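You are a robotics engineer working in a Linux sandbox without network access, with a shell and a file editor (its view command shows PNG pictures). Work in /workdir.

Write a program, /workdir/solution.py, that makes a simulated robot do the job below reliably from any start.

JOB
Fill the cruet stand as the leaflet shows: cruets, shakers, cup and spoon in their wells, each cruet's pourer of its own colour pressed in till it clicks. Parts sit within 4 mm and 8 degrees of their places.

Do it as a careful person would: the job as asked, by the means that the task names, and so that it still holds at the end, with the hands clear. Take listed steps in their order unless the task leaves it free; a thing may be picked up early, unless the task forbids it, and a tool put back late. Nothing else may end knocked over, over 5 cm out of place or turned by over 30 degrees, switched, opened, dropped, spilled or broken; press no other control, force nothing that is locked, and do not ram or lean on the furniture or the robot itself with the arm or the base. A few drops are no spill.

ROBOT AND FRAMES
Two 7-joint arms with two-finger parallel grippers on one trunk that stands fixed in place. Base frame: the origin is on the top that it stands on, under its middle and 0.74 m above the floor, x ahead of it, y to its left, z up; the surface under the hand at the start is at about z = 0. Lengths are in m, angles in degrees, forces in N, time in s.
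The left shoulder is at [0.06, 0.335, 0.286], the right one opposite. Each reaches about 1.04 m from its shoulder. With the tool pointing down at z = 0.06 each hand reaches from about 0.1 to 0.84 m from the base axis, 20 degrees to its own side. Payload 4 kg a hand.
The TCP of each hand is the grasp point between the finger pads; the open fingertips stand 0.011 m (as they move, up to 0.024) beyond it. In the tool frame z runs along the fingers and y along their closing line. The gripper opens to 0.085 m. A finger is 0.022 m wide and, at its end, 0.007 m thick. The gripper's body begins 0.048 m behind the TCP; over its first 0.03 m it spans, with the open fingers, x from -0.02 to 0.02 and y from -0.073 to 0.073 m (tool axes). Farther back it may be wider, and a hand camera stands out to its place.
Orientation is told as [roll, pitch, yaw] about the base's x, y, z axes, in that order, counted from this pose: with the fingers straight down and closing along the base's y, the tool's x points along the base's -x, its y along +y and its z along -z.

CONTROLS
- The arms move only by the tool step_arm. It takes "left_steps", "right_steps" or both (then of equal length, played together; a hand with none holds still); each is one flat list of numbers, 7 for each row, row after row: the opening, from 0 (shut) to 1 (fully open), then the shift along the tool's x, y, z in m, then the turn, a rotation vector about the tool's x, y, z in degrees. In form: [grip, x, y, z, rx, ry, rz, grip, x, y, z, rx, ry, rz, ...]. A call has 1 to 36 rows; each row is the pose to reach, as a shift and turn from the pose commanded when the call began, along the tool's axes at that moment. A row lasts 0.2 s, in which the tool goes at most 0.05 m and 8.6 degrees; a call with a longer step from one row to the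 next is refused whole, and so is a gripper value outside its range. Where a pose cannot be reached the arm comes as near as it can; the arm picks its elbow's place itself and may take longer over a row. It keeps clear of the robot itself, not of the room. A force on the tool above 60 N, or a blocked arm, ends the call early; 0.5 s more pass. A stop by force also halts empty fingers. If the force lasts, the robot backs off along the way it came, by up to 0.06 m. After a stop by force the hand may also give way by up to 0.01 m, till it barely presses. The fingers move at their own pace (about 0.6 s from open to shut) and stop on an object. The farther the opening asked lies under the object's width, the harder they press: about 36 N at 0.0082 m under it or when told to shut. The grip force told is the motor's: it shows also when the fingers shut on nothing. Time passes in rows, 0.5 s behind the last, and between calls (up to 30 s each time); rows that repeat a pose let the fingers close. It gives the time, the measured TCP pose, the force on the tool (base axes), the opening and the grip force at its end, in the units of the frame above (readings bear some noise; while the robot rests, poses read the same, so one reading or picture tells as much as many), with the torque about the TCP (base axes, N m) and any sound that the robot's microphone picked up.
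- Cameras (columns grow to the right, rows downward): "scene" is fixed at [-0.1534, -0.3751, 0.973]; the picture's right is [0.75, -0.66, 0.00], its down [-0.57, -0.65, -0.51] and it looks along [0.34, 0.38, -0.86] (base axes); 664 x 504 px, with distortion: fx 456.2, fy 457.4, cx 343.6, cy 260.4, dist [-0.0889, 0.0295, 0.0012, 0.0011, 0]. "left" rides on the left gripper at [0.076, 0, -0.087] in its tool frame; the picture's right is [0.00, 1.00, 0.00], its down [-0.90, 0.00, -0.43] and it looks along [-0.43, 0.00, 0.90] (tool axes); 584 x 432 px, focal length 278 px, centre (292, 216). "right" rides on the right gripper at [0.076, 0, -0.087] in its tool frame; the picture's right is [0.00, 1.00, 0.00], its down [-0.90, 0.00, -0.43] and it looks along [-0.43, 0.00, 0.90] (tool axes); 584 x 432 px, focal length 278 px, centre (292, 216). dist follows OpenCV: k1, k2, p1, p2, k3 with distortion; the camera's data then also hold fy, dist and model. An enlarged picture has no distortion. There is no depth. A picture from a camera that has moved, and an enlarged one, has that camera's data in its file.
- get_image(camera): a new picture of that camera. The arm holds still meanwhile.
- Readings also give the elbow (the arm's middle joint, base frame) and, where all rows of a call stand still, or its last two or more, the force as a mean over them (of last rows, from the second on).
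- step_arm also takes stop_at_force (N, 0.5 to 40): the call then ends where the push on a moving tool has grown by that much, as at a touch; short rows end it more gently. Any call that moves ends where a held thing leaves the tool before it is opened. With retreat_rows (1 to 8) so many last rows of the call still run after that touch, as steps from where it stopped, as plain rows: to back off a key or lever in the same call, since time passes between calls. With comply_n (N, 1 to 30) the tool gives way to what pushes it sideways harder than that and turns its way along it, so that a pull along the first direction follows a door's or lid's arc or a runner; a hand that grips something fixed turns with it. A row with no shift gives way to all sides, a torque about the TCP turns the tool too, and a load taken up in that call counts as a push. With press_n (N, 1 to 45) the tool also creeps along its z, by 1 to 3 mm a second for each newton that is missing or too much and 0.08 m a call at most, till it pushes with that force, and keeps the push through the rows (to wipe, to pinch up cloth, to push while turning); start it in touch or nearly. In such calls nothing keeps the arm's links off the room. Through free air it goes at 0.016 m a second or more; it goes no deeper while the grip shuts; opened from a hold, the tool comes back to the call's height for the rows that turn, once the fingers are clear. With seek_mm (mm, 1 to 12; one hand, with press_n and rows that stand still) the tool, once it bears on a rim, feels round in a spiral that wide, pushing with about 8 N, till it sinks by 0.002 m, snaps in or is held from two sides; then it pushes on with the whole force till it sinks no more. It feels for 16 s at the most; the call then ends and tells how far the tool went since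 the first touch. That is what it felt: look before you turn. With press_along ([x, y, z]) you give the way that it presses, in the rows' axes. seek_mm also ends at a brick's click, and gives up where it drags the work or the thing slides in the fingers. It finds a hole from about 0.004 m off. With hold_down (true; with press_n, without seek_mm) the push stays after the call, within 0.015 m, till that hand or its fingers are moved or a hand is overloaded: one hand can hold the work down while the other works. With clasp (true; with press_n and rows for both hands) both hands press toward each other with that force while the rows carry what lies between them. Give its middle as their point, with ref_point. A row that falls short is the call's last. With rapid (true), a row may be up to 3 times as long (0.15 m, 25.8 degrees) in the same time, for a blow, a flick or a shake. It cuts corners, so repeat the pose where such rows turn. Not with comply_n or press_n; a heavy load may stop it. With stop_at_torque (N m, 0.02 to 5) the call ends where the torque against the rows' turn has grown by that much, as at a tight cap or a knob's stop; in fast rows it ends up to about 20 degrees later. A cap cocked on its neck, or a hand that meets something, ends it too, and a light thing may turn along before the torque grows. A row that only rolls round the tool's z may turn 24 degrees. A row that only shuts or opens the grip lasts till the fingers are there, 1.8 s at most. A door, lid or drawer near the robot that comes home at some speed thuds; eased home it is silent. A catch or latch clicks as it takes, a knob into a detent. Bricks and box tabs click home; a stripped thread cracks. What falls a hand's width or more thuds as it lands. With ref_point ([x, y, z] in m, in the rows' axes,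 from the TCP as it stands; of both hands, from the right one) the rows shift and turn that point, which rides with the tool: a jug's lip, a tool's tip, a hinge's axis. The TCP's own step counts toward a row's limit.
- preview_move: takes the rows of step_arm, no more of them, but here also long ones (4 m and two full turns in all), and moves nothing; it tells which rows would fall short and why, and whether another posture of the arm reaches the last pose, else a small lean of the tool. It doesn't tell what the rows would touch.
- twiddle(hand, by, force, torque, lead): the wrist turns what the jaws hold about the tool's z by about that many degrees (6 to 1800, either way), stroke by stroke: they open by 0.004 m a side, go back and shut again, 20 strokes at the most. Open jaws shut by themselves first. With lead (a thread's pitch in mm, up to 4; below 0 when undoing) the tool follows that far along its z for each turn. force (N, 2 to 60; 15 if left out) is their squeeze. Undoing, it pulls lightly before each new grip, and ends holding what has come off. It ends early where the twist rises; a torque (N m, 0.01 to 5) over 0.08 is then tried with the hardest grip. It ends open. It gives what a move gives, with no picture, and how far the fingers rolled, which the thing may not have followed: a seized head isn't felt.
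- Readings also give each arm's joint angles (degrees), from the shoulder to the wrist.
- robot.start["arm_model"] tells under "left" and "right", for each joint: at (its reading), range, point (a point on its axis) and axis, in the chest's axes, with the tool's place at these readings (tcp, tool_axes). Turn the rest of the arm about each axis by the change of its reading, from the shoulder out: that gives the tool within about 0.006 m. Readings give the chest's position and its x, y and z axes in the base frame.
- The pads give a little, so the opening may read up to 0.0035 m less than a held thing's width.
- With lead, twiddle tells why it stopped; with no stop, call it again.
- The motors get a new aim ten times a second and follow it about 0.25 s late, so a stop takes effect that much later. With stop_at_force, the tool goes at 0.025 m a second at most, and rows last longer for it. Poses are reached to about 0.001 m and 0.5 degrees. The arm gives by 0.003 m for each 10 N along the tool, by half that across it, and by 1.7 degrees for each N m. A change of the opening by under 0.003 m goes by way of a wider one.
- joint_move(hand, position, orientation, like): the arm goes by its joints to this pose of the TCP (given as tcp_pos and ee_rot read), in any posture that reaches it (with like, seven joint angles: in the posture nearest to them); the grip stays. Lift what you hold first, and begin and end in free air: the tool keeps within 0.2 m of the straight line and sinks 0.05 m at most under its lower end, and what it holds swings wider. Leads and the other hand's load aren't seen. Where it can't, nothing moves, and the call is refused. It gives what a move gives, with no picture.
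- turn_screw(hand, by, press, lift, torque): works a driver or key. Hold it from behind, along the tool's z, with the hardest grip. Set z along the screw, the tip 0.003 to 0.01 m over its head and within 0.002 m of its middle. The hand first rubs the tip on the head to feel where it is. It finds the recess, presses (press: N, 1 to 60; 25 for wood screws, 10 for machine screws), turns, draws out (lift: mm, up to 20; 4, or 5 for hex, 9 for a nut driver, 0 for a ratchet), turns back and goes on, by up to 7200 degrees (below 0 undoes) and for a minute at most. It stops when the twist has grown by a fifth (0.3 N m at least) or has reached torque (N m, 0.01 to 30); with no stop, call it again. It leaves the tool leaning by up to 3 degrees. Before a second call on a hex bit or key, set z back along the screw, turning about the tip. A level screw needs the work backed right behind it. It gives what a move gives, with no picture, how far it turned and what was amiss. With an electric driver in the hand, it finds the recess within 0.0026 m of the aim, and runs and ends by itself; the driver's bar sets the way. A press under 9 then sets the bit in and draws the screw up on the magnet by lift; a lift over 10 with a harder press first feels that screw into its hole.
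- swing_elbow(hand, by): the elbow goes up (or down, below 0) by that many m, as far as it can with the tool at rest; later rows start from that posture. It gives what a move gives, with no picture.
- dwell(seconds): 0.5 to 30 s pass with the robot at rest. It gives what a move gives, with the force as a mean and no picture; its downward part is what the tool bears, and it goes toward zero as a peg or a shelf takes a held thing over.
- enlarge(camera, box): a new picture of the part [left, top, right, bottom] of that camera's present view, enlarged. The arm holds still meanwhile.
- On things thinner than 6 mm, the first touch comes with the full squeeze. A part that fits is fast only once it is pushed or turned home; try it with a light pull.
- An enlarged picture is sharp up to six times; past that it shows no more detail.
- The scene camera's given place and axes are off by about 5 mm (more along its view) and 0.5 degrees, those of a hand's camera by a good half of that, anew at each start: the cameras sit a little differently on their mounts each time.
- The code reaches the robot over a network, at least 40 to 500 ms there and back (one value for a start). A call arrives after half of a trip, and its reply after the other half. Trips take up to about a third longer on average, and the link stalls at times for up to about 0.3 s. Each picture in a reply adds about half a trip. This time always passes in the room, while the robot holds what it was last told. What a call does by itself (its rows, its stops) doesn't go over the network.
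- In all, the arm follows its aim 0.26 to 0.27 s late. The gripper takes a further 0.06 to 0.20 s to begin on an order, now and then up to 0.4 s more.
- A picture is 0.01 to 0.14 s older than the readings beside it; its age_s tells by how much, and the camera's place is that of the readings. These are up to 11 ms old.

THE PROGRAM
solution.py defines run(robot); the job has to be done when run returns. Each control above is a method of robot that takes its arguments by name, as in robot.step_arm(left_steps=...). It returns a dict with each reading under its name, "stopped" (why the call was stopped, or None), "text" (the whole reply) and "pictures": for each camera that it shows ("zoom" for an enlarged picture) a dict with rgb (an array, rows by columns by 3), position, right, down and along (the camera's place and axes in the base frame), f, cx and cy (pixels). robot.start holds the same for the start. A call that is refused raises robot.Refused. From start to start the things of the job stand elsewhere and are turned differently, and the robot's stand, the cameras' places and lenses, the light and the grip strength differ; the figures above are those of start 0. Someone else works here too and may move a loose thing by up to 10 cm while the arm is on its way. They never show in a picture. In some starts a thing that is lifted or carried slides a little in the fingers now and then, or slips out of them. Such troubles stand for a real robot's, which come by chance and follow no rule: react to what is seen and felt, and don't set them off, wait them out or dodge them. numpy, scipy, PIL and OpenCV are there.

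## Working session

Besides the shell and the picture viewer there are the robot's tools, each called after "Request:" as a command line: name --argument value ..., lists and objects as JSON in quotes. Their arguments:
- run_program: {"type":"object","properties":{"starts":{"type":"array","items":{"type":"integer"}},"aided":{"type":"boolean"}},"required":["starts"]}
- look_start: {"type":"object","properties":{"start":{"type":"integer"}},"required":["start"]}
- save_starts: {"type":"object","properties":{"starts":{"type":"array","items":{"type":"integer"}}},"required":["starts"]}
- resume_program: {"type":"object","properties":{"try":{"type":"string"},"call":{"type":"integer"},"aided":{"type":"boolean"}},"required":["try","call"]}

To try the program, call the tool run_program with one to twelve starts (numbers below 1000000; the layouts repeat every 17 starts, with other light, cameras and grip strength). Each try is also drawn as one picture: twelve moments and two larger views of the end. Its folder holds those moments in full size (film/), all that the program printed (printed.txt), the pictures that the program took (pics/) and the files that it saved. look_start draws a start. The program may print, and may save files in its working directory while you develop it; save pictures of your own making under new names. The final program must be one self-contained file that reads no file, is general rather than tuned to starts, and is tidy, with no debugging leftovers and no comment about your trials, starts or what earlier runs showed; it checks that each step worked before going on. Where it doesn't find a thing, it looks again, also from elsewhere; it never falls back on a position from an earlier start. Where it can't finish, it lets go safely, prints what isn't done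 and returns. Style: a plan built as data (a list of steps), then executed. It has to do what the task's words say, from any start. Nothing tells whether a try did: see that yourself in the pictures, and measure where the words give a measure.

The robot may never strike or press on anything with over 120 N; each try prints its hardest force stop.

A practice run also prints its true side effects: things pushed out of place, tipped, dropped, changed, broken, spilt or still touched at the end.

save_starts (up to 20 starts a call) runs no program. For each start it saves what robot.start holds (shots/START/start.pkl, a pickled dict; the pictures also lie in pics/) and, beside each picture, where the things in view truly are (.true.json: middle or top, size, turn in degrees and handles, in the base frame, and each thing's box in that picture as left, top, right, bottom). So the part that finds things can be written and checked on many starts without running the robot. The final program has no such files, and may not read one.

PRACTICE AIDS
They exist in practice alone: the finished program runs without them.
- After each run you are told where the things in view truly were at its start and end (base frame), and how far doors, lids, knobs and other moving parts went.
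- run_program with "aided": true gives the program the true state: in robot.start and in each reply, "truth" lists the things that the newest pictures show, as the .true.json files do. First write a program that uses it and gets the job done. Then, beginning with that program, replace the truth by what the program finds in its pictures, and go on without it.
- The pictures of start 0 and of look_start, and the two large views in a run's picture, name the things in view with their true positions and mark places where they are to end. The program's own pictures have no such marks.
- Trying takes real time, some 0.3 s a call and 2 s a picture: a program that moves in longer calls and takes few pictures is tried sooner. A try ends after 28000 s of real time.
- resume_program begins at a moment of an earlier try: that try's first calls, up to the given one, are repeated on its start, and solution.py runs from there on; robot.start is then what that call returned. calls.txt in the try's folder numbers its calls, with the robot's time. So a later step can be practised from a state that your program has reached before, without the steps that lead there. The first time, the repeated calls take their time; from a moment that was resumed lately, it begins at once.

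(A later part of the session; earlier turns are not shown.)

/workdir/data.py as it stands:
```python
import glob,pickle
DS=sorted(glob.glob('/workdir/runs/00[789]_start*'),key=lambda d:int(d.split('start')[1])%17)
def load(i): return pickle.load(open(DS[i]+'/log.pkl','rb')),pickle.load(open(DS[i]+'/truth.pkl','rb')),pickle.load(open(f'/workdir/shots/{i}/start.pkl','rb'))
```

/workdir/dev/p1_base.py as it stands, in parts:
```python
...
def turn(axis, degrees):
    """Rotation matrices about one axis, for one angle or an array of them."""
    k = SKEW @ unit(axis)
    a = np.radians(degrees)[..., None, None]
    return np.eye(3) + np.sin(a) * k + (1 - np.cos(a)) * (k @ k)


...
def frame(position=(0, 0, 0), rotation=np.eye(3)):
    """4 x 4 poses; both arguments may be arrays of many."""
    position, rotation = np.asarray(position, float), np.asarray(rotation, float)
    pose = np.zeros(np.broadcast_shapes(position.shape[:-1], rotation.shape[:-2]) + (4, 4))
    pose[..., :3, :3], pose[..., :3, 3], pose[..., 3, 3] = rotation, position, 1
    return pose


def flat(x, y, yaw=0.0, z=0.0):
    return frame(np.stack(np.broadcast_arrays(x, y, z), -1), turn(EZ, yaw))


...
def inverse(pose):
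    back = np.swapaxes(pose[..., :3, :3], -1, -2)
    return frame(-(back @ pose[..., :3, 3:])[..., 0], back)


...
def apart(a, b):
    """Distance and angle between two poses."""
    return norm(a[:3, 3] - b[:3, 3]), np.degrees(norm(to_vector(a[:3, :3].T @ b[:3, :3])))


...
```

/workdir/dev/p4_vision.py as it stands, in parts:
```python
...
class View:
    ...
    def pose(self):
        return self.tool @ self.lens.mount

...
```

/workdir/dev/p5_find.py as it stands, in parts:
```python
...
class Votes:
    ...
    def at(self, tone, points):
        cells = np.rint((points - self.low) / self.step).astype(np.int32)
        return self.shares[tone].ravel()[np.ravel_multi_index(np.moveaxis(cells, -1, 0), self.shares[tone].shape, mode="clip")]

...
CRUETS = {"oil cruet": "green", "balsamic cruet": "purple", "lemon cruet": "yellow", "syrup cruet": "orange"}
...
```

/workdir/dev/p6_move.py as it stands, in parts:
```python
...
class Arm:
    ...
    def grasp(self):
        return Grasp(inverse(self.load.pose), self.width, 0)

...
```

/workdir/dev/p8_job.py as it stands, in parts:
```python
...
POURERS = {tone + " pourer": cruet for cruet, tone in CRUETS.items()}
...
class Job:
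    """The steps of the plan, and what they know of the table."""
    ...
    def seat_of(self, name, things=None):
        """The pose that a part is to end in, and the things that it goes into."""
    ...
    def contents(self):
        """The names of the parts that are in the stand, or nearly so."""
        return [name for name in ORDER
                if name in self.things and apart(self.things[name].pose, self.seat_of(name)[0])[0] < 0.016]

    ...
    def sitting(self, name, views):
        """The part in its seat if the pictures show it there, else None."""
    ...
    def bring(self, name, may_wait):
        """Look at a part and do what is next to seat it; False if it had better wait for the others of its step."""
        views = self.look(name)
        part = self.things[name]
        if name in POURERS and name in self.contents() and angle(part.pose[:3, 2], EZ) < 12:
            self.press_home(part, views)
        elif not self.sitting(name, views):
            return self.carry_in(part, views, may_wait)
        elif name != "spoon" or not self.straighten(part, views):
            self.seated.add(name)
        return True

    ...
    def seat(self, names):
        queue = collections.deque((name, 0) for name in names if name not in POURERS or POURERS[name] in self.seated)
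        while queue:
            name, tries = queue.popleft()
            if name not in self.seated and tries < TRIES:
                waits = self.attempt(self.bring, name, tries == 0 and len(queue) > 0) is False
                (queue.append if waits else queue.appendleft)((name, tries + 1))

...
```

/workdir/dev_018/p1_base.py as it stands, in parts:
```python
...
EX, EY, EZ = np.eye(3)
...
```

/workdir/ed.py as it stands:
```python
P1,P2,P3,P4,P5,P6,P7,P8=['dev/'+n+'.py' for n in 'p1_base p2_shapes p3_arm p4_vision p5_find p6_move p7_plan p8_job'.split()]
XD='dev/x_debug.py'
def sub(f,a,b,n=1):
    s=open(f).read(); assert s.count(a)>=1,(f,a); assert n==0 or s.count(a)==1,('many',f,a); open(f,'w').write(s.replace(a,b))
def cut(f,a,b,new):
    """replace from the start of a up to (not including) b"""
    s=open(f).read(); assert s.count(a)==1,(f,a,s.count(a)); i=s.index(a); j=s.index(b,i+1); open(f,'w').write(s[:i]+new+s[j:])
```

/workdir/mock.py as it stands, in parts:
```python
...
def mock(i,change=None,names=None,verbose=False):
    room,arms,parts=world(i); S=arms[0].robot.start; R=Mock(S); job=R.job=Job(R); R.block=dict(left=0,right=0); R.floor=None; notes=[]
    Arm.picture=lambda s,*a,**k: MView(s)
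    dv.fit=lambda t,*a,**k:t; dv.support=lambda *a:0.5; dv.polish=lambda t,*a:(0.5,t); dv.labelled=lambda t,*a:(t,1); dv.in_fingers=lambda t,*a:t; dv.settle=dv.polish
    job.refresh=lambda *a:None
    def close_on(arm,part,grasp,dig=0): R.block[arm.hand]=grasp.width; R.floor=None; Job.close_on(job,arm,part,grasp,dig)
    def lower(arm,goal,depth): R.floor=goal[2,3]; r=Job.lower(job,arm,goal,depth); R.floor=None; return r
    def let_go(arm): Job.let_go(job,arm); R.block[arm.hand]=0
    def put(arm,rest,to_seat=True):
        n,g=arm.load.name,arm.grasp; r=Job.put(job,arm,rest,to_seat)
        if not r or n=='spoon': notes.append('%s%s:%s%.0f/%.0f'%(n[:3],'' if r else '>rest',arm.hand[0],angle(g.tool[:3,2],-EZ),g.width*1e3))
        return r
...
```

```bash
cd /workdir && cat dev/p6_move.py
```

```text
# ---------------------------------------------------------------- moving

class Mishap(Exception):
    """Something went otherwise than planned; the step may be tried again."""


class Refusal(Mishap):
    """The robot would not do what it was told, and has not moved."""


class NoWay(Mishap):
    """An arm cannot get where it should."""


Grasp = collections.namedtuple("Grasp", "tool width cost")


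class Room:
    """What is known of the walls and of the things on the table."""

    def __init__(self):
        self.things, self.fixtures = {}, TRUNK
        self.bounds = np.array([[0.0, -0.435], [0.68, 0.8]])
        self.unseen_height = 0.27

    def admit(self, body):
        """Take in an arm as it stands at first: its foot stays there, and no wall is where it is."""
        self.fixtures = np.vstack([self.fixtures, body[:1]])
        self.bounds[0, 1] = min(self.bounds[0, 1], (body[:, [1, 4]] - body[:, 6:]).min())
        self.bounds[1, 0] = max(self.bounds[1, 0], (body[:, [0, 3]] + body[:, 6:]).max())

    def without(self, *names):
        return [thing for name, thing in self.things.items() if name not in names]

    def wall_gaps(self, points):
        return np.minimum(points[..., 1] - self.bounds[0, 1], self.bounds[1, 0] - points[..., 0])

    def gaps(self, points, things, most=0.07):
        """Distance to the things, to the walls, and to whatever may lie beyond the table's left end."""
        next_table = beyond(self.bounds[1, 1] - points[..., 1], points[..., 2] - 0.09)
        return np.minimum.reduce([clearance(points, things, most), self.wall_gaps(points), next_table])

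    def around(self, place, reach):
        return np.clip(place[:2] + np.array([[-reach], [reach]]), self.bounds[0] + 5 * MM, self.bounds[1] - 5 * MM)

    def hand_gaps(self, tools, spheres, things):
        """For each tool pose, the least clearance of these spheres of the tool's frame."""
        points = carry(tools, spheres[:, :3])
        gaps = np.minimum(self.gaps(points, things), points[..., 2] - self.unseen_height)
        if points[..., 0].min() < 0.2:
            gaps = np.minimum(gaps, capsule_gaps(points, self.fixtures) - 9 * MM)
        return (gaps - spheres[:, 3]).min(-1)


def capsule_gaps(points, capsules):
    """Distance from points (..., n, 3) to the nearest of some capsules (..., k, 7)."""
    starts, spans = capsules[..., :3], capsules[..., 3:6] - capsules[..., :3]
    lengths = np.sum(spans ** 2, -1)[..., None, :]
    along = points @ np.swapaxes(spans, -1, -2) - np.sum(starts * spans, -1)[..., None, :]
    squares = (norm(points)[..., None] ** 2 - 2 * points @ np.swapaxes(starts, -1, -2) + norm(starts)[..., None, :] ** 2)
    shares = np.clip(along / lengths, 0, 1)
    return (np.sqrt(np.abs(squares - shares * (2 * along - shares * lengths))) - capsules[..., None, :, 6]).min(-1)


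class Arm:
    """One arm with its gripper and camera: what it can reach, and its moves."""
    BULK_BEADS = beads(BULK)
    STAND_OFF = np.array([0, 0, 0, 0, 0, 0, 25]) * MM

    def __init__(self, robot, hand, readings, room):
        self.robot, self.hand, self.readings, self.room = robot, hand, readings, room
        self.kinematics = Kinematics(robot.start, hand)
        self.lens = Lens(robot.start["pictures"][hand], self.tool)
        self.random = np.random.default_rng(0)
        self.opening, self.load, self.sounds, self.partner = FULL_OPENING, None, [], None
        self.parking = self.parked_body = None
        self.dead_ends = self.bumps = np.zeros((0, 7))
        room.admit(self.body())

    def reading(self, name):
        return np.array(self.readings[f"{self.hand}_{name}"], float)

    @property
    def tool(self):
        spin = Rotation.from_euler("xyz", self.reading("ee_rot"), degrees=True).as_matrix()
        return frame(self.reading("tcp_pos"), spin @ DOWN)

    @property
    def posture(self):
        return self.reading("joint angles")

    @property
    def width(self):
        return float(np.clip(self.reading("width"), 0, FULL_OPENING))

    @property
    def held(self):
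        """The load, which is kept in the tool's frame, where it now is."""
        return self.load.at(self.tool @ self.load.pose)

    @property
    def grasp(self):
        return Grasp(inverse(self.load.pose), self.width, 0)

    @property
    def parked(self):
        return bool(apart(self.tool, self.parking[0])[0] < 0.02)

    def body(self, q=None, hand=BULK):
        """Capsules round the arm and its hand."""
        tool = self.tool if q is None else self.kinematics.forward(q)[2]
        return np.vstack([self.kinematics.capsules(self.posture if q is None else q), placed(tool, hand)])

    def load_capsules(self):
        if self.load is None:
            return np.zeros((0, 7))
        skin = self.load.shape.skin
        return placed(self.held.pose, np.array([[0, 0, 0, 0, 0, skin[:, 2].max(), norm(skin[:, :2]).max()]]))

    def obstacle(self):
        """What the other arm has to keep clear of: an empty hand is parked first, one with a load stays."""
        return self.parked_body if self.load is None else np.vstack([self.body(), self.load_capsules()]) + self.STAND_OFF

    def spheres(self):
        """The hand and its load."""
        hand = hand_beads(self.width)
        return hand if self.load is None else np.vstack([hand, np.pad(self.load.skin, ((0, 0), (0, 1)))])

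    def link_gaps(self, joints, tools, things, partner_body):
        """For each skeleton, the room that the arm has to spare against the things, the walls and the robot."""
        links = (joints[:, 1:4, None] + np.diff(joints, axis=1)[:, 1:, None] * np.linspace(0, 1, 8)[:, None]).reshape(-1, 24, 3)
        radii = np.repeat(Kinematics.LINK_RADII[1:], 8)
        margins = np.repeat([20 * MM, 20 * MM, 6 * MM], 8)
        room = np.minimum(self.room.gaps(links, things, 0.12), self.room.wall_gaps(links) - 22 * MM) - radii - margins
        points, radii = np.hstack([links, carry(tools, self.BULK_BEADS[:, :3])]), np.append(radii, self.BULK_BEADS[:, 3])
        upper_arm = np.concatenate([joints[:, 1:2], joints[:, 2:3], np.full((len(joints), 1, 1), radii[0])], -1)
        return np.minimum.reduce([room[:, 2:].min(1), (capsule_gaps(points, partner_body[1:]) - radii).min(1) - 25 * MM,
                                  (capsule_gaps(points[:, 15:], upper_arm) - radii[15:]).min(1) - 20 * MM,
                                  (capsule_gaps(links, self.room.fixtures) - radii[:24])[:, 3:].min(1) - 12 * MM])

    def posture_for(self, tools, things, near=None, partner_body=None):
        """The cost and the best posture in which to begin a short way through these tool poses, or None."""
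        kinematics = self.kinematics
        if not kinematics.may_reach(np.array(tools)).all():
            return None
        partner_body = self.partner.obstacle() if partner_body is None else partner_body
        first = q = kinematics.postures(tools[0])
        costs = np.abs(q - (self.posture if near is None else near)).max(1, initial=0) / 70
        costs += 8 * np.sum(np.abs(q[:, None] - np.vstack([self.dead_ends, self.bumps])).max(2) < 40, 1)
        for i, tool in enumerate(tools):
            if not len(q):
                return None
            q, before = kinematics.follow(q, tool, 2) if i else q, q
            joints, poses = kinematics.skeleton(q)
            slack, gaps = kinematics.slack(q), self.link_gaps(joints, poses, things, partner_body)
            costs = costs + (np.maximum(22 - slack, 0) / 8 + np.maximum(0.035 - gaps, 0) / 0.02
                             + 4 * (0.71 - joints[:, 2, 2])) / len(tools)
            turning = apart(tools[i - 1], tool)[1] if i else 0
            good = (slack > 4) & (gaps > 0) & (np.abs(q - before).max(1) < 30 + turning)
            first, q, costs = first[good], q[good], costs[good]
        return (costs.min(), first[costs.argmin()]) if len(q) else None

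    def order(self, control, **arguments):
        try:
            reply = getattr(self.robot, control)(**arguments)
        except self.robot.Refused as refusal:
            raise Refusal(f"{control} was refused: {refusal}") from None
        self.readings.update(reply)
        self.sounds.append(reply.get("heard"))
        if self.load is not None and self.width < 3 * MM:
            lost, self.load = self.held, None
            self.room.things[lost.name] = lost.at(shifted(lost.pose, -EZ * lost.low[2]))
            self.order("dwell", seconds=3)
            raise Mishap(f"the {lost.name} slipped out of the fingers")
        return reply

    def travel(self, tool, posture):
        """Go to a tool pose in free air by the joints, with the other arm out of the way."""
        if tool is not self.parking[0] and self.partner.load is None:
            self.partner.park()
        for stride, direct in ((45, True), (20, True), (20, False), (12, False)):
            if not (way := Router(self, posture).way(direct)):
                break
            stops = [q for a, b in itertools.pairwise(way) for q in steps(a, b, stride)[1:]]
            with contextlib.suppress(Refusal):
                for q in stops[:-1]:
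                    self.swing(self.kinematics.forward(q)[2], q)
                self.swing(tool, posture)
                self.order("dwell", seconds=0.5)
                return
        self.dead_ends = np.vstack([self.dead_ends, posture])
        raise NoWay(f"the {self.hand} arm finds no way")

    def swing(self, tool, posture, may_return=True):
        """One move by the joints; an arm that meets something goes back to where it began."""
        angles, before = Rotation.from_matrix(tool[:3, :3] @ DOWN).as_euler("xyz", degrees=True), (self.tool, self.posture)
        reply = self.order("joint_move", hand=self.hand, position=tool[:3, 3].tolist(),
                           orientation=angles.tolist(), like=posture.tolist())
        if reply["stopped"] and may_return:
            self.bumps = np.vstack([self.bumps, self.posture])
            self.swing(*before, may_return=False)
            raise Mishap(f"the {self.hand} arm was stopped on its way")

    def rows(self, rows, **options):
        rows = np.column_stack([np.full(len(rows), self.opening / FULL_OPENING), rows])
        return self.order("step_arm", **{f"{self.hand}_steps": rows.ravel().tolist()}, **options)

    def through(self, tools, **options):
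        """Go through tool poses that lie close together."""
        moves = inverse(self.tool) @ tools
        return self.rows(np.hstack([moves[:, :3, 3], np.degrees(to_vector(moves[:, :3, :3]))]), **options)

    def move(self, tool, pace=0.02, **options):
        """Go straight to a nearby tool pose."""
        distance, turning = apart(self.tool, tool)
        count = int(min(max(distance / pace, turning / 7), 32)) + 1
        return self.through(between(self.tool, tool, np.minimum(np.arange(1, count + 3) / count, 1)), **options)

    def rise(self, height, pace=5 * MM, force=15):
        """Go straight up, or down if the height is below 0, till a touch of this force."""
        return self.move(shifted(self.tool, EZ * height), pace, stop_at_force=force)

    def arrive(self, tool):
        """Go straight to a nearby tool pose in free air, closely."""
        for _ in range(3):
            distance, turning = apart(self.tool, tool)
            if distance < 0.35 * MM and turning < 0.25:
                return
            self.move(tool)
        if apart(self.tool, tool)[0] > 3 * MM:
            raise Mishap(f"the {self.hand} arm falls short")

    def set_opening(self, width):
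        self.opening = min(width, FULL_OPENING)
        if abs(self.opening - self.width) > 2 * MM:
            self.rows(np.zeros((1, 6)))
            self.order("dwell", seconds=0.5)

    def park(self):
        if not self.parked:
            self.travel(*self.parking)

    def picture(self, of=None, spare=1.35):
        """A view through the hand's camera; enlarged round some points, if they are given."""
        body = np.vstack([TRUNK, self.partner.body(hand=hand_capsules(self.partner.width)),
                          self.kinematics.capsules(self.posture)[:3], placed(self.tool, hand_capsules(self.width)[:-2])])
        if of is None:
            body = np.vstack([body, self.load_capsules(), self.partner.load_capsules()])
            return View(self.robot.get_image(camera=self.hand)["pictures"][self.hand], self.lens, self.tool, body)
        eye = (self.tool @ self.lens.mount)[:3, 3]
        body = body[capsule_gaps(eye[None], body[:, None])[:, 0] < norm(of - eye).max()]
        pixels = self.lens.pixels(self.tool, of)
        size = self.lens.size * np.clip(spare * np.max(np.ptp(pixels, axis=0) / self.lens.size), 0.2, 1)
        corner = np.clip((pixels.min(0) + pixels.max(0) - size) / 2, 0, self.lens.size - size)
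        box = np.rint(np.append(corner, corner + size)).astype(int).tolist()
        return View(self.robot.enlarge(camera=self.hand, box=box)["pictures"]["zoom"], self.lens, self.tool, body)


def steps(a, b, stride):
    return np.linspace(a, b, int(np.abs(b - a).max() / stride) + 2)


class Router:
    """Finds postures from an arm's present one to a goal, such that the joints may go straight between them."""
    MARGIN = 18 * MM

    def __init__(self, arm, goal):
        self.arm, self.kinematics, self.ends = arm, arm.kinematics, np.array([arm.posture, goal])
        self.spheres, self.things = arm.spheres(), arm.room.without()
        self.partner_body = np.vstack([arm.partner.body(), arm.partner.load_capsules()])
        self.tight = np.minimum(self.spare(self.ends), 0) - 2 * MM

    def spare(self, q):
        joints, tools = self.kinematics.skeleton(q)
        return np.stack([self.arm.room.hand_gaps(tools, self.spheres, self.things) - self.MARGIN,
                         self.arm.link_gaps(joints, tools, self.things, self.partner_body),
                         (self.kinematics.slack(q) - 3) * MM,
                         (np.abs(q[:, None] - self.arm.bumps).max(2).min(1, initial=99) - 12) * MM], 1)

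    def free(self, q):
        """Which postures have room; near an end that has little, little will do."""
        gone = np.abs(q[:, None] - self.ends).max(2)[..., None]
        return (self.spare(q) > np.minimum(self.tight + 0.2 * MM * gone, 0).min(1)).all(1)

    def clear(self, *way):
        q = np.vstack([steps(a, b, 2) for a, b in itertools.pairwise(way)])
        return all(self.free(q[i::4]).all() for i in range(min(4, len(q))))

    def raised(self, q, height):
        """The posture with the hand and its load lifted, if need be, to this height."""
        for _ in range(3):
            tool = self.kinematics.forward(q)[2]
            lack = height - (carry(tool, self.spheres[:, :3])[:, 2] - self.spheres[:, 3]).min()
            q = self.kinematics.follow(q, shifted(tool, EZ * min(lack, 0.12))) if lack > 0 else q
        return q

    def way(self, direct):
        """A way, or None. The direct ones go up, across and down; a load stays as low as it can."""
        start, goal = self.ends
        heights = (0.15, 0.2, 0.26, 0.32, 0.09, 0) if self.arm.load is None else (0.05, 0.08, 0.11, 0.155, 0.2, 0.26, 0)
        for height in heights if direct else ():
            way = [start, self.raised(start, height), self.raised(goal, height), goal]
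            if self.clear(*way):
                return [start] + [b for a, b in itertools.pairwise(way) if np.abs(b - a).max() > 1e-3]
        way = self.search()
        for _ in range(40 if way else 0):
            i, j = sorted(self.arm.random.choice(len(way), 2, replace=False))
            if j > i + 1 and self.clear(way[i], way[j]):
                del way[i + 1:j]
        return way

    def grow(self, tree, aim, reach):
        """Extend a tree of ways from its nearest end towards a posture; the new way, if it got anywhere."""
        way = tree[norm(np.array([way[-1] for way in tree]) - aim).argmin()]
        q = steps(way[-1], aim, 2)[1:reach]
        if count := np.append(self.free(q), False).argmin():
            tree.append(way + [q[count - 1]])
        return tree[-1] if count else None

    def search(self):
        """Grow random trees from both ends till they meet."""
        random, trees = self.arm.random, [[[end]] for end in self.ends]
        for attempt in range(900):
            side = attempt % 2
            if random.random() < 0.4:
                aim = trees[side][random.integers(len(trees[side]))][-1] + random.normal(0, 12, 7)
            else:
                aim = np.average(self.ends, 0, random.random(2)) + random.normal(0, min(12 + attempt / 6, 55), 7)
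            if first := self.grow(trees[side], self.raised(aim, random.uniform(0, 0.25)), 20):
                second = self.grow(trees[1 - side], first[-1], 60)
                if second and np.allclose(first[-1], second[-1]):
                    return (first + second[-2::-1])[::-1 if side else 1]
        return None
```

```bash
cd /workdir && cat dev/x_debug.py && cat dv.py && cat rp.py
```

```text
# ================================================================ development logging (not part of the final program)
import functools, pickle, time, traceback
_log = open("log.txt", "w", buffering=1)
_state = dict(clock=0, truth={}, stack=[], views=0, job=None)
_dump = open("views.pkl", "wb")
_TRUE = {"cup": "steel mixing cup", "spoon": "steel tablespoon", "stand": "cruet stand"}
np.set_printoptions(precision=1, suppress=True, linewidth=200)
_print = print
PATIENCE, _CAP = 2100, 2500


def _say(*a):
    _log.write("%6.1f %s%s\n" % (_state["clock"], " " * len(_state["stack"]), " ".join(str(x) for x in a)))


def print(*a):
    _say("PRINT", *a)
    seen = _state.setdefault("printed", set())
    if str(a[0]) not in seen and (len(seen) < 7 or str(a[0]).startswith(("Not", "The"))):
        _print("%.0fs" % _state["clock"], *(str(x)[:110] for x in a))
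    seen.add(str(a[0]))


def _err(thing):
    t = _state["truth"].get(_TRUE.get(thing.name, thing.name))
    if t is None or thing.pose is None:
        return ""
    tilt = angle(thing.pose[:3, 2], EZ)
    if thing.shape is SPOON:
        tilt = angle(-thing.pose[:3, 1], EZ)
    return " err%s tilt %.0f/%s yaw %.0f/%s" % ((thing.centre - t["centre"]) * 1e3, tilt, t["tilt"], heading(thing.pose), t["yaw"])


def _show(x):
    if isinstance(x, Thing):
        return x.name if x.pose is None else "%s@%s%s" % (x.name, np.round(x.centre * 1e3), _err(x))
    if isinstance(x, Pick):
        return "Pick(%s c%.1f slant%.0f w%.0f z%.0f rest%s)" % (x.arm.hand, x.cost, angle(x.grasp.tool[:3, 2], -EZ), x.grasp.width * 1e3, x.grasp.tool[2, 3] * 1e3, "RELAY" if x.relayed else None if x.rest is None else np.round(x.rest[:3, 3] * 1e3))
    if isinstance(x, Place):
        return "Place(c%.1f %s yaw%.0f)" % (x.cost, np.round(x.goal[:3, 3] * 1e3), heading(x.goal))
    if isinstance(x, Arm):
        return x.hand
    if isinstance(x, View):
        return "v%d" % x.number
    if isinstance(x, (list, tuple)):
        if len(x) > 4 and isinstance(x[0], (str, View)):
            return "[%s..%s]" % (_show(x[0]), _show(x[-1]))
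        return "[" + ",".join(_show(y) for y in x) + "]"
    if isinstance(x, np.ndarray) and x.shape == (4, 4):
        return "P%s" % np.round(x[:3, 3] * 1e3)
    if isinstance(x, (float, np.floating)):
        return "%.2f" % x
    return str(x)[:40] if isinstance(x, (str, bool, np.bool_, int, type(None))) else "."


def _wrap(cls, name, enter=True, after=None):
    inner = getattr(cls, name)

    @functools.wraps(inner)
    def outer(self, *a, **k):
        if enter:
            _say(">", name, *map(_show, a))
        _state["stack"].append(name)
        t0 = time.process_time()
        try:
            r = inner(self, *a, **k)
        finally:
            _state["stack"].pop()
        more = after(self, r, *a) if after else ""
        if r is not None or more or not enter:
            _say("<", name, _show(a[0]) if a and not enter else "", "=", _show(r), more, "cpu%.0f" % (time.process_time() - t0))
        return r
    setattr(cls, name, outer)


def _record(kind, **data):
    pickle.dump(dict(kind=kind, clock=_state["clock"], stack=list(_state["stack"]), **data), _dump)
    _dump.flush()


def _snapshot(job):
    return dict(things={n: t.pose for n, t in job.things.items()}, seated=set(job.seated), bounds=job.room.bounds.copy(),
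                loads={a.hand: (a.load.name, a.load.pose) for a in job.arms if a.load is not None}, truth=dict(_state["truth"]),
                readings={k: v for k, v in job.arms[0].readings.items() if k.startswith(HANDS)})


class _Spy:
    def __init__(self, robot):
        self.robot, self.start, self.Refused = robot, robot.start, robot.Refused

    def __getattr__(self, name):
        def call(**k):
            if _state["clock"] > _CAP:
                raise RuntimeError("cap")
            try:
                r = getattr(self.robot, name)(**k)
            except self.Refused as e:
                _say("REFUSED", name, str(e)[:100], np.round(k.get("like", [])), "from", [np.round(a.posture) for a in _state["job"].arms if a.hand == k.get("hand")])
                raise
            _state["clock"] = r.get("clock", _state["clock"])
            _state["truth"].update({t["name"]: t for t in r.get("truth") or []})
            _state["calls"] = _state.get("calls", 0) + 1
            if name in ("get_image", "enlarge"):
                _state["picture"] = r["pictures"]["zoom" if name == "enlarge" else k["camera"]]
            h = k.get("hand") or ("left" if "left_steps" in k else "right")
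            opts = {a: b for a, b in k.items() if a in ("stop_at_force", "press_n", "seek_mm")}
            if name == "joint_move":
                _state["swings"] = _state.get("swings", 0) + 1
            if opts or r.get("stopped") or r.get("heard"):
                _say("call", _state["calls"], name, opts, np.array(r[h + "_tcp_pos"]) * 1e3, "F", r[h + "_ft_force"], "w%.1f" % (r[h + "_width"] * 1e3),
                     "heard:%s" % r["heard"] if r.get("heard") else "", ("STOP " + ("touch" if "changed by as much" in r["stopped"] else r["stopped"][:160])) if r.get("stopped") else "")
            return r
        return call


_picture, _balance = Arm.picture, Lens.balance


def _picture2(self, *a, **k):
    view = _picture(self, *a, **k)
    view.number = _state["views"]
    _state["views"] += 1
    p = dict(_state["picture"])
    p["rgb"] = cv2.imencode(".png", np.asarray(p["rgb"], np.uint8))[1].tobytes()
    _record("view", number=view.number, picture=p, hand=self.hand, tool=view.tool, body=view.body, mount=self.lens.mount, stretch=self.lens.stretch,
            balance=getattr(self.lens, "balanced", None), call=_state["calls"], **_snapshot(_state["job"]))
    return view


def _balance2(self, wood, doubt=1.0):
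    self.balanced = wood, doubt
    _balance(self, wood, doubt)


Arm.picture, Lens.balance = _picture2, _balance2
_support, _polish, _find_part = support, polish, find_part


def support(thing, views, others):
    s = _support(thing, views, others)
    if _state["stack"] and _state["stack"][-1] in ("grip", "sitting", "check_stand") and not _state.get("quiet"):
        _say("support", _show(thing), _show(views), "%.2f" % s)
    _state["best"] = max(_state.get("best", 0), s)
    return s


def _quiet(f):
    def g(*a, **k):
        outer, _state["quiet"] = _state.get("quiet"), True
        r = f(*a, **k)
        _state["quiet"] = outer
        if not outer:
            _say(f.__name__, _show(a[1]), _show(r))
        return r
    return g


polish, find_part, find_furniture, labelled, calibrated = map(_quiet, (polish, find_part, find_furniture, labelled, calibrated))
_measure = Job.measure_load


def _measure2(self, arm):
    before, _state["best"] = arm.held, 0
    r = _measure(self, arm)
    _say("load v%d best %.2f moved %s %.1fdeg w%.1f" % (_state["views"] - 1, _state["best"], (arm.held.centre - before.centre) * 1e3, apart(before.pose, arm.held.pose)[1], arm.width * 1e3), _show(arm.held), "" if r else "NOWATCH")
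    return r


Job.measure_load = _measure2
for _n in ("survey", "make_room", "seat", "face_labels", "inspect", "finish", "bring", "adjust", "turn_label", "grip", "hand_over", "press_home", "put", "lower", "let_go", "set_aside", "clear_round", "overview", "calibrate", "free_hands", "look"):
    _wrap(Job, _n)
for _n in ("sitting", "straighten", "check_stand", "choose_place", "measure_load", "refresh", "find_label", "close_on"):
    _wrap(Job, _n, False)
_wrap(Job, "search", True, lambda s, r, names, *_: "\n        ".join([""] + [_show(s.things[n]) if n in s.things else n + " MISSING" for n in names]))
_wrap(Job, "read_labels", True, lambda s, r, *a: " ".join("%s %.1f/%.0f" % (n[:3], e, wrap(_state["truth"][n]["yaw"] - _state["truth"]["cruet stand"]["yaw"]) if _state["truth"] else 0) for n, e in s.label_errors.items()))
_wrap(Planner, "way", False)
_wrap(Router, "search", False)
_run, _init = run, Job.__init__


def _init2(self, robot):
    _init(self, robot)
    _state["job"] = self


Job.__init__ = _init2


def run(robot):
    try:
        _run(_Spy(robot))
    except Exception:
        _log.write(traceback.format_exc())
        _print(traceback.format_exc()[-500:])
    job, T = _state["job"], _state["truth"]
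    _record("end", **_snapshot(job))
    if "cruet stand" in T:
        stand, bad = flat(*T["cruet stand"]["centre"][:2], T["cruet stand"]["yaw"]), []
        things = {"stand": job.furniture[0].at(stand)}
        for n in ORDER:
            things[n] = job.parts[n].at(job.seat_of(n, things)[0])
            t = T.get(_TRUE.get(n, n))
            if t:
                e, yaw = norm(things[n].centre - t["centre"]) * 1e3, wrap(t["yaw"] - T["cruet stand"]["yaw"])
                _say("FINAL", n, "%.1f" % e, t["tilt"], yaw)
                if e > 3 or n in CRUETS and abs(yaw) > 5 or n != "spoon" and t["tilt"] > 4:
                    bad.append("%s %.0fmm t%s y%.0f" % (n, e, t["tilt"], yaw))
        _print("truth:", bad or "all good", "cpu %.0f views %d" % (time.process_time(), _state["views"]))
"""dev helpers"""
import sys,glob,pickle,time
for f in sorted(glob.glob('/workdir/dev/p[0-9]_*.py')): exec(compile(open(f).read(),f,'exec'))
from data import load
from mont import mont
np.set_printoptions(precision=2,suppress=True,linewidth=160)
NAMES={'cup':'steel mixing cup','spoon':'steel tablespoon','stand':'cruet stand'}
def mkviews(L,S):
    K={h:Kinematics(S,h) for h in HANDS}; lens={}; V=[]
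    for P in L:
        h=P['hand']; tool=frame(*P['tcp'])
        if h not in lens: lens[h]=Lens(P,tool)
        o=other(h)
        body=np.vstack([TRUNK,placed(tool,np.vstack([finger_capsules(P['width']),PALM])),K[h].capsules(P['q'][h])[:3],K[o].capsules(P['q'][o]),placed(K[o].forward(P['q'][o])[2],np.vstack([finger_capsules(0.085),PALM,CAMERA_BODY]))])
        v=View(P,lens[h],tool,body); v.tag=P['tag']; v.hand=h; v.raw=P['rgb']; V.append(v)
    return V,lens
def draw(v,things,z=2,mask=False,crop=None,others=()):
    im=cv2.resize(np.ascontiguousarray(v.raw[...,::-1]),None,fx=z,fy=z,interpolation=cv2.INTER_CUBIC)
    if mask:
        m=cv2.resize(v.open,None,fx=z,fy=z,interpolation=cv2.INTER_NEAREST)==0; im[m]=im[m]*0.7+np.array([70,20,0])
    for t in things:
        if t.pose is None: continue
        for p in v.outline(t,[o for o in others if o.name!=t.name and o.pose is not None])[1]: cv2.circle(im,tuple(np.round(((p+0.5)*z-0.5)*16).astype(int)),18,(255,0,0) if 'stand' not in t.name else (255,255,0),-1,cv2.LINE_AA,4)
    if crop is not None:
        c=(v.project(crop.centre[None])[0]+0.5)*z; r=crop.shape.reach*1.15*v.f/local(v.pose,crop.centre)[2]*z
        im=cv2.getRectSubPix(im,(int(r*2.66),int(r*2)),(float(c[0]),float(c[1])))
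    return im
def getviews(i):
    L,T,S=load(i); V,lens=mkviews(L,S); sp,c=pickle.load(open('/workdir/tmp/calib.pkl','rb'))[i]
    for h in lens: lens[h].mount,lens[h].stretch=c[h]
    for v in V: v.mask()
    st=all_things()[0][0].at(sp); P=carry(sp,grid(np.linspace(-130,130,40),[-70,-12,-8,72],[38.5])*MM)
    for h in lens: lens[h].balance(np.median(np.vstack([colour(sample(v.rgb,v.project(P))[v.sees(P)]) for v in V if v.hand==h and v.tag in('survey','stand')]),0))
    return V,T,st,S
def truthpose(t,length,sign=1):
    yaw,tilt=t['yaw'],t['tilt']
    R=turn(EZ,yaw)@turn(EX,tilt*sign) if tilt else turn(EZ,yaw)
    return frame(np.array(t['centre'])-R[:,2]*length/2,R)
PARTS={'oil cruet':(CRUET,'green'),'balsamic cruet':(CRUET,'purple'),'lemon cruet':(CRUET,'yellow'),'syrup cruet':(CRUET,'orange'),
 'green pourer':(POURER,'green'),'purple pourer':(POURER,'purple'),'yellow pourer':(POURER,'yellow'),'orange pourer':(POURER,'orange'),
 'salt shaker':(SHAKER,'white'),'pepper shaker':(SHAKER,'black'),'cup':(CUP,'steel'),'spoon':(SPOON,'steel')}
def edgescore(t,views,others=()):
    s=[]
    for v in views:
        pl,px,n,den=v.outline(t,others)
        if len(pl): m,c=v.edge_near(px,n,np.full(len(px),2.0)); s.append(c*np.exp(-(m/1.0)**2))
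    return np.concatenate(s).mean() if s else 0
def scene(i):
    V,T,st,S=getviews(i); furn,parts=all_things()
    F=[st]+[f.at(flat(*T[f.name]['centre'][:2],T[f.name]['yaw'])) for f in furn[1:]]
    return V,T,F,parts,S
POSES=pickle.load(open('/workdir/tmp/poses.pkl','rb'))
def perr(part,pose,tp):
    a,b=part.at(pose),part.at(tp)
    return norm(a.centre-b.centre)*1e3, angle(pose[:3,2],tp[:3,2]), (angle(pose[:3,1],tp[:3,1]) if part.shape is SPOON else 0)
class Fake:
    class Refused(Exception): pass
    def __init__(s,S): s.start=S
def world(i):
    L,T,S=load(i); furn,parts=all_things(); sp=pickle.load(open('/workdir/tmp/calib.pkl','rb'))[i][0]
    room=Room(); room.unseen_height=0
    for t in [furn[0].at(sp)]+[f.at(flat(*T[f.name]['centre'][:2],T[f.name]['yaw'])) for f in furn[1:]]+[p.at(POSES[i][p.name]) for p in parts]: room.things[t.name]=t
    wall=[-.554,-.704,-.452,-.602,-.554,-.554,-.554,-.656,-.755,-.605,-.554,-.653,-.653,-.656,-.503,-.455,-.653][i]
    room.bounds=np.array([[0,wall],[room.things['leaflet'].skin[:,0].max(),wall+1.21]])
    R=dict(S); arms=[Arm(Fake(S),h,R,room) for h in HANDS]; arms[0].partner,arms[1].partner=arms[1],arms[0]
    for a in arms: a.parked_body=a.body()
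    for a,p in zip(arms,((0.40,0.40,0.56),(0.40,-0.32,0.56))):
        tool=frame(p,turn(EY,-25)@turn(EZ,180)@DOWN); a.parking=tool,a.posture_for([tool],[])[1]; a.parked_body=a.body(a.parking[1]); setq(a,a.parking[1])
    return room,arms,parts
def setq(a,q):
    t=a.kinematics.forward(q)[2]; a.readings[a.hand+'_joint angles']=q; a.readings[a.hand+'_tcp_pos']=t[:3,3]; a.readings[a.hand+'_ee_rot']=Rotation.from_matrix(t[:3,:3]@DOWN).as_euler('xyz',degrees=True)
"""replay helper: R=Run('015_start0'); R.view(n); R.job(n)"""
from dv import *
class Run:
    def __init__(s,name):
        s.dir='/workdir/runs/'+name; s.recs=[]; f=open(s.dir+'/views.pkl','rb')
        while True:
            try: s.recs.append(pickle.load(f))
            except Exception: break
        s.layout=int(name.split('start')[1].split('_')[0])%17; s.lenses={}; s.S=pickle.load(open(f'/workdir/shots/{s.layout}/start.pkl','rb'))
    def lens(s,r):
        key=(r['hand'],r['mount'].tobytes(),r['balance'] and r['balance'][1])
        if key not in s.lenses:
            l=Lens(s.S['pictures'][r['hand']],np.eye(4)); l.mount,l.stretch=r['mount'],r['stretch']
            if r['balance']: l.balance(*r['balance'])
            s.lenses[key]=l
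        return s.lenses[key]
    def view(s,n,final=True):
        r=s.recs[n]; p=dict(r['picture']); p['rgb']=cv2.imdecode(np.frombuffer(p['rgb'],np.uint8),1)
        lr=[x for x in s.recs if x.get('hand')==r['hand']][-1] if final else r
        v=View(p,s.lens(lr),r['tool'],r['body']); v.raw=p['rgb']; v.number=n; v.hand=r['hand']; return v
    def job(s,n):
        r=s.recs[n]; j=Job(Fake(s.S)); j.arms[0].readings.update(r['readings']); j.room.bounds=r['bounds'].copy(); j.room.unseen_height=0
        al={t.name:t for t in j.furniture}|j.parts
        j.things.update({k:al[k].at(p) for k,p in r['things'].items()}); j.seated=set(r['seated'])
        for a in j.arms:
            ls=[x for x in s.recs if x.get('hand')==a.hand]
            if ls: a.lens=s.lens(ls[-1])
            if a.hand in r['loads']: a.load=al[r['loads'][a.hand][0]].at(r['loads'][a.hand][1])
        return j
    def show(s,ns,z=1.0,cols=3,w=600,out='/workdir/tmp/m.png',extra=lambda n:[],mask=False,marks=True):
        ims=[]
        for n in ns:
            j=s.job(min(n+1,len(s.recs)-1)) ; j0=s.job(n); v=s.view(n)
            th=list(j0.things.values())+[a.held for a in j0.arms if a.load is not None]
            ims.append(draw(v,(th if marks else [])+extra(n),2,mask,others=th))
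        cv2.imwrite(out,mont(ims,cols,w,['v%d %.0fs %s'%(n,s.recs[n]['clock'],'/'.join(s.recs[n]['stack'][-2:])) for n in ns]))
if __name__=='__main__':
    Run(sys.argv[1]).show([int(a) for a in sys.argv[2:] if a!='-'],cols=3 if len(sys.argv)>4 else 2,marks='-' not in sys.argv)
```

```bash
cd /workdir && python - <<'E'
from ed import *
sub(P8,"""        elif not self.sitting(name, views):
            return self.carry_in""","""        elif name not in self.contents() or not self.sitting(name, views):
            return self.carry_in""")
s=open('mock.py').read()
s=s.replace("dv.fit=lambda t,*a,**k:t;","dv.fit=lambda t,*a,**k:job.things.get(t.name,t);")
s=s.replace("""    def let_go(arm): Job.let_go(job,arm); R.block[arm.hand]=0
""","""    rng=np.random.default_rng(i); st=dict(adj=0)
    def let_go(arm):
        n=arm.load.name; Job.let_go(job,arm); R.block[arm.hand]=0
        if n in job.contents() and not st['adj']:
            t=job.things[n]; seat=job.seat_of(n)[0]
            if n=='spoon': job.things[n]=t.at(seat@frame(0*EX,turn(EX,-4.8)))
            elif n in CRUETS and rng.random()<0.3: job.things[n]=t.at(t.pose@flat(0,0,rng.normal(0,15)))
    def adjust(part,hinge,spin,views):
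        st['adj']=1; R.floor=None
        try:
            before=part.pose; Job.adjust(job,part,hinge,spin,views); notes.append('adj:%s%.0f'%(part.name[:3],apart(before,job.things[part.name].pose)[1]))
            if part.name in POURERS:
                c=job.things[POURERS[part.name]]; job.things[c.name]=c.at(job.things[part.name].pose@inverse(before)@c.pose)
        finally: st['adj']=0
    job.adjust=adjust
""")
s=s.replace("def close_on(arm,part,grasp,dig=0): R.block[arm.hand]=grasp.width; R.floor=None; Job.close_on(job,arm,part,grasp,dig)",
"def close_on(arm,part,grasp,dig=0): R.block[arm.hand]=grasp.width; R.floor=None; Job.close_on(job,arm,part,grasp,0 if st['adj'] else dig); R.floor=part.pose[2,3] if st['adj'] else None")
s=s.replace("[:9]","[:14]")
open('mock.py','w').write(s)
E
time python mock.py -v 2 2>&1 | tail -20
```

```text
1356 The cruet stand is filled. ['pep>rest:l110/35', 'spo:l60/45', 'adj:spo5', '!The cruet stand is filled.']
2 sim1356 cpu38 watch 58/76  adj:oil8 adj:lem27 pep>rest:l110/35 spo:l60/45 adj:spo5 OK
real	0m38.228s
user	0m35.417s
sys	0m3.131s
```

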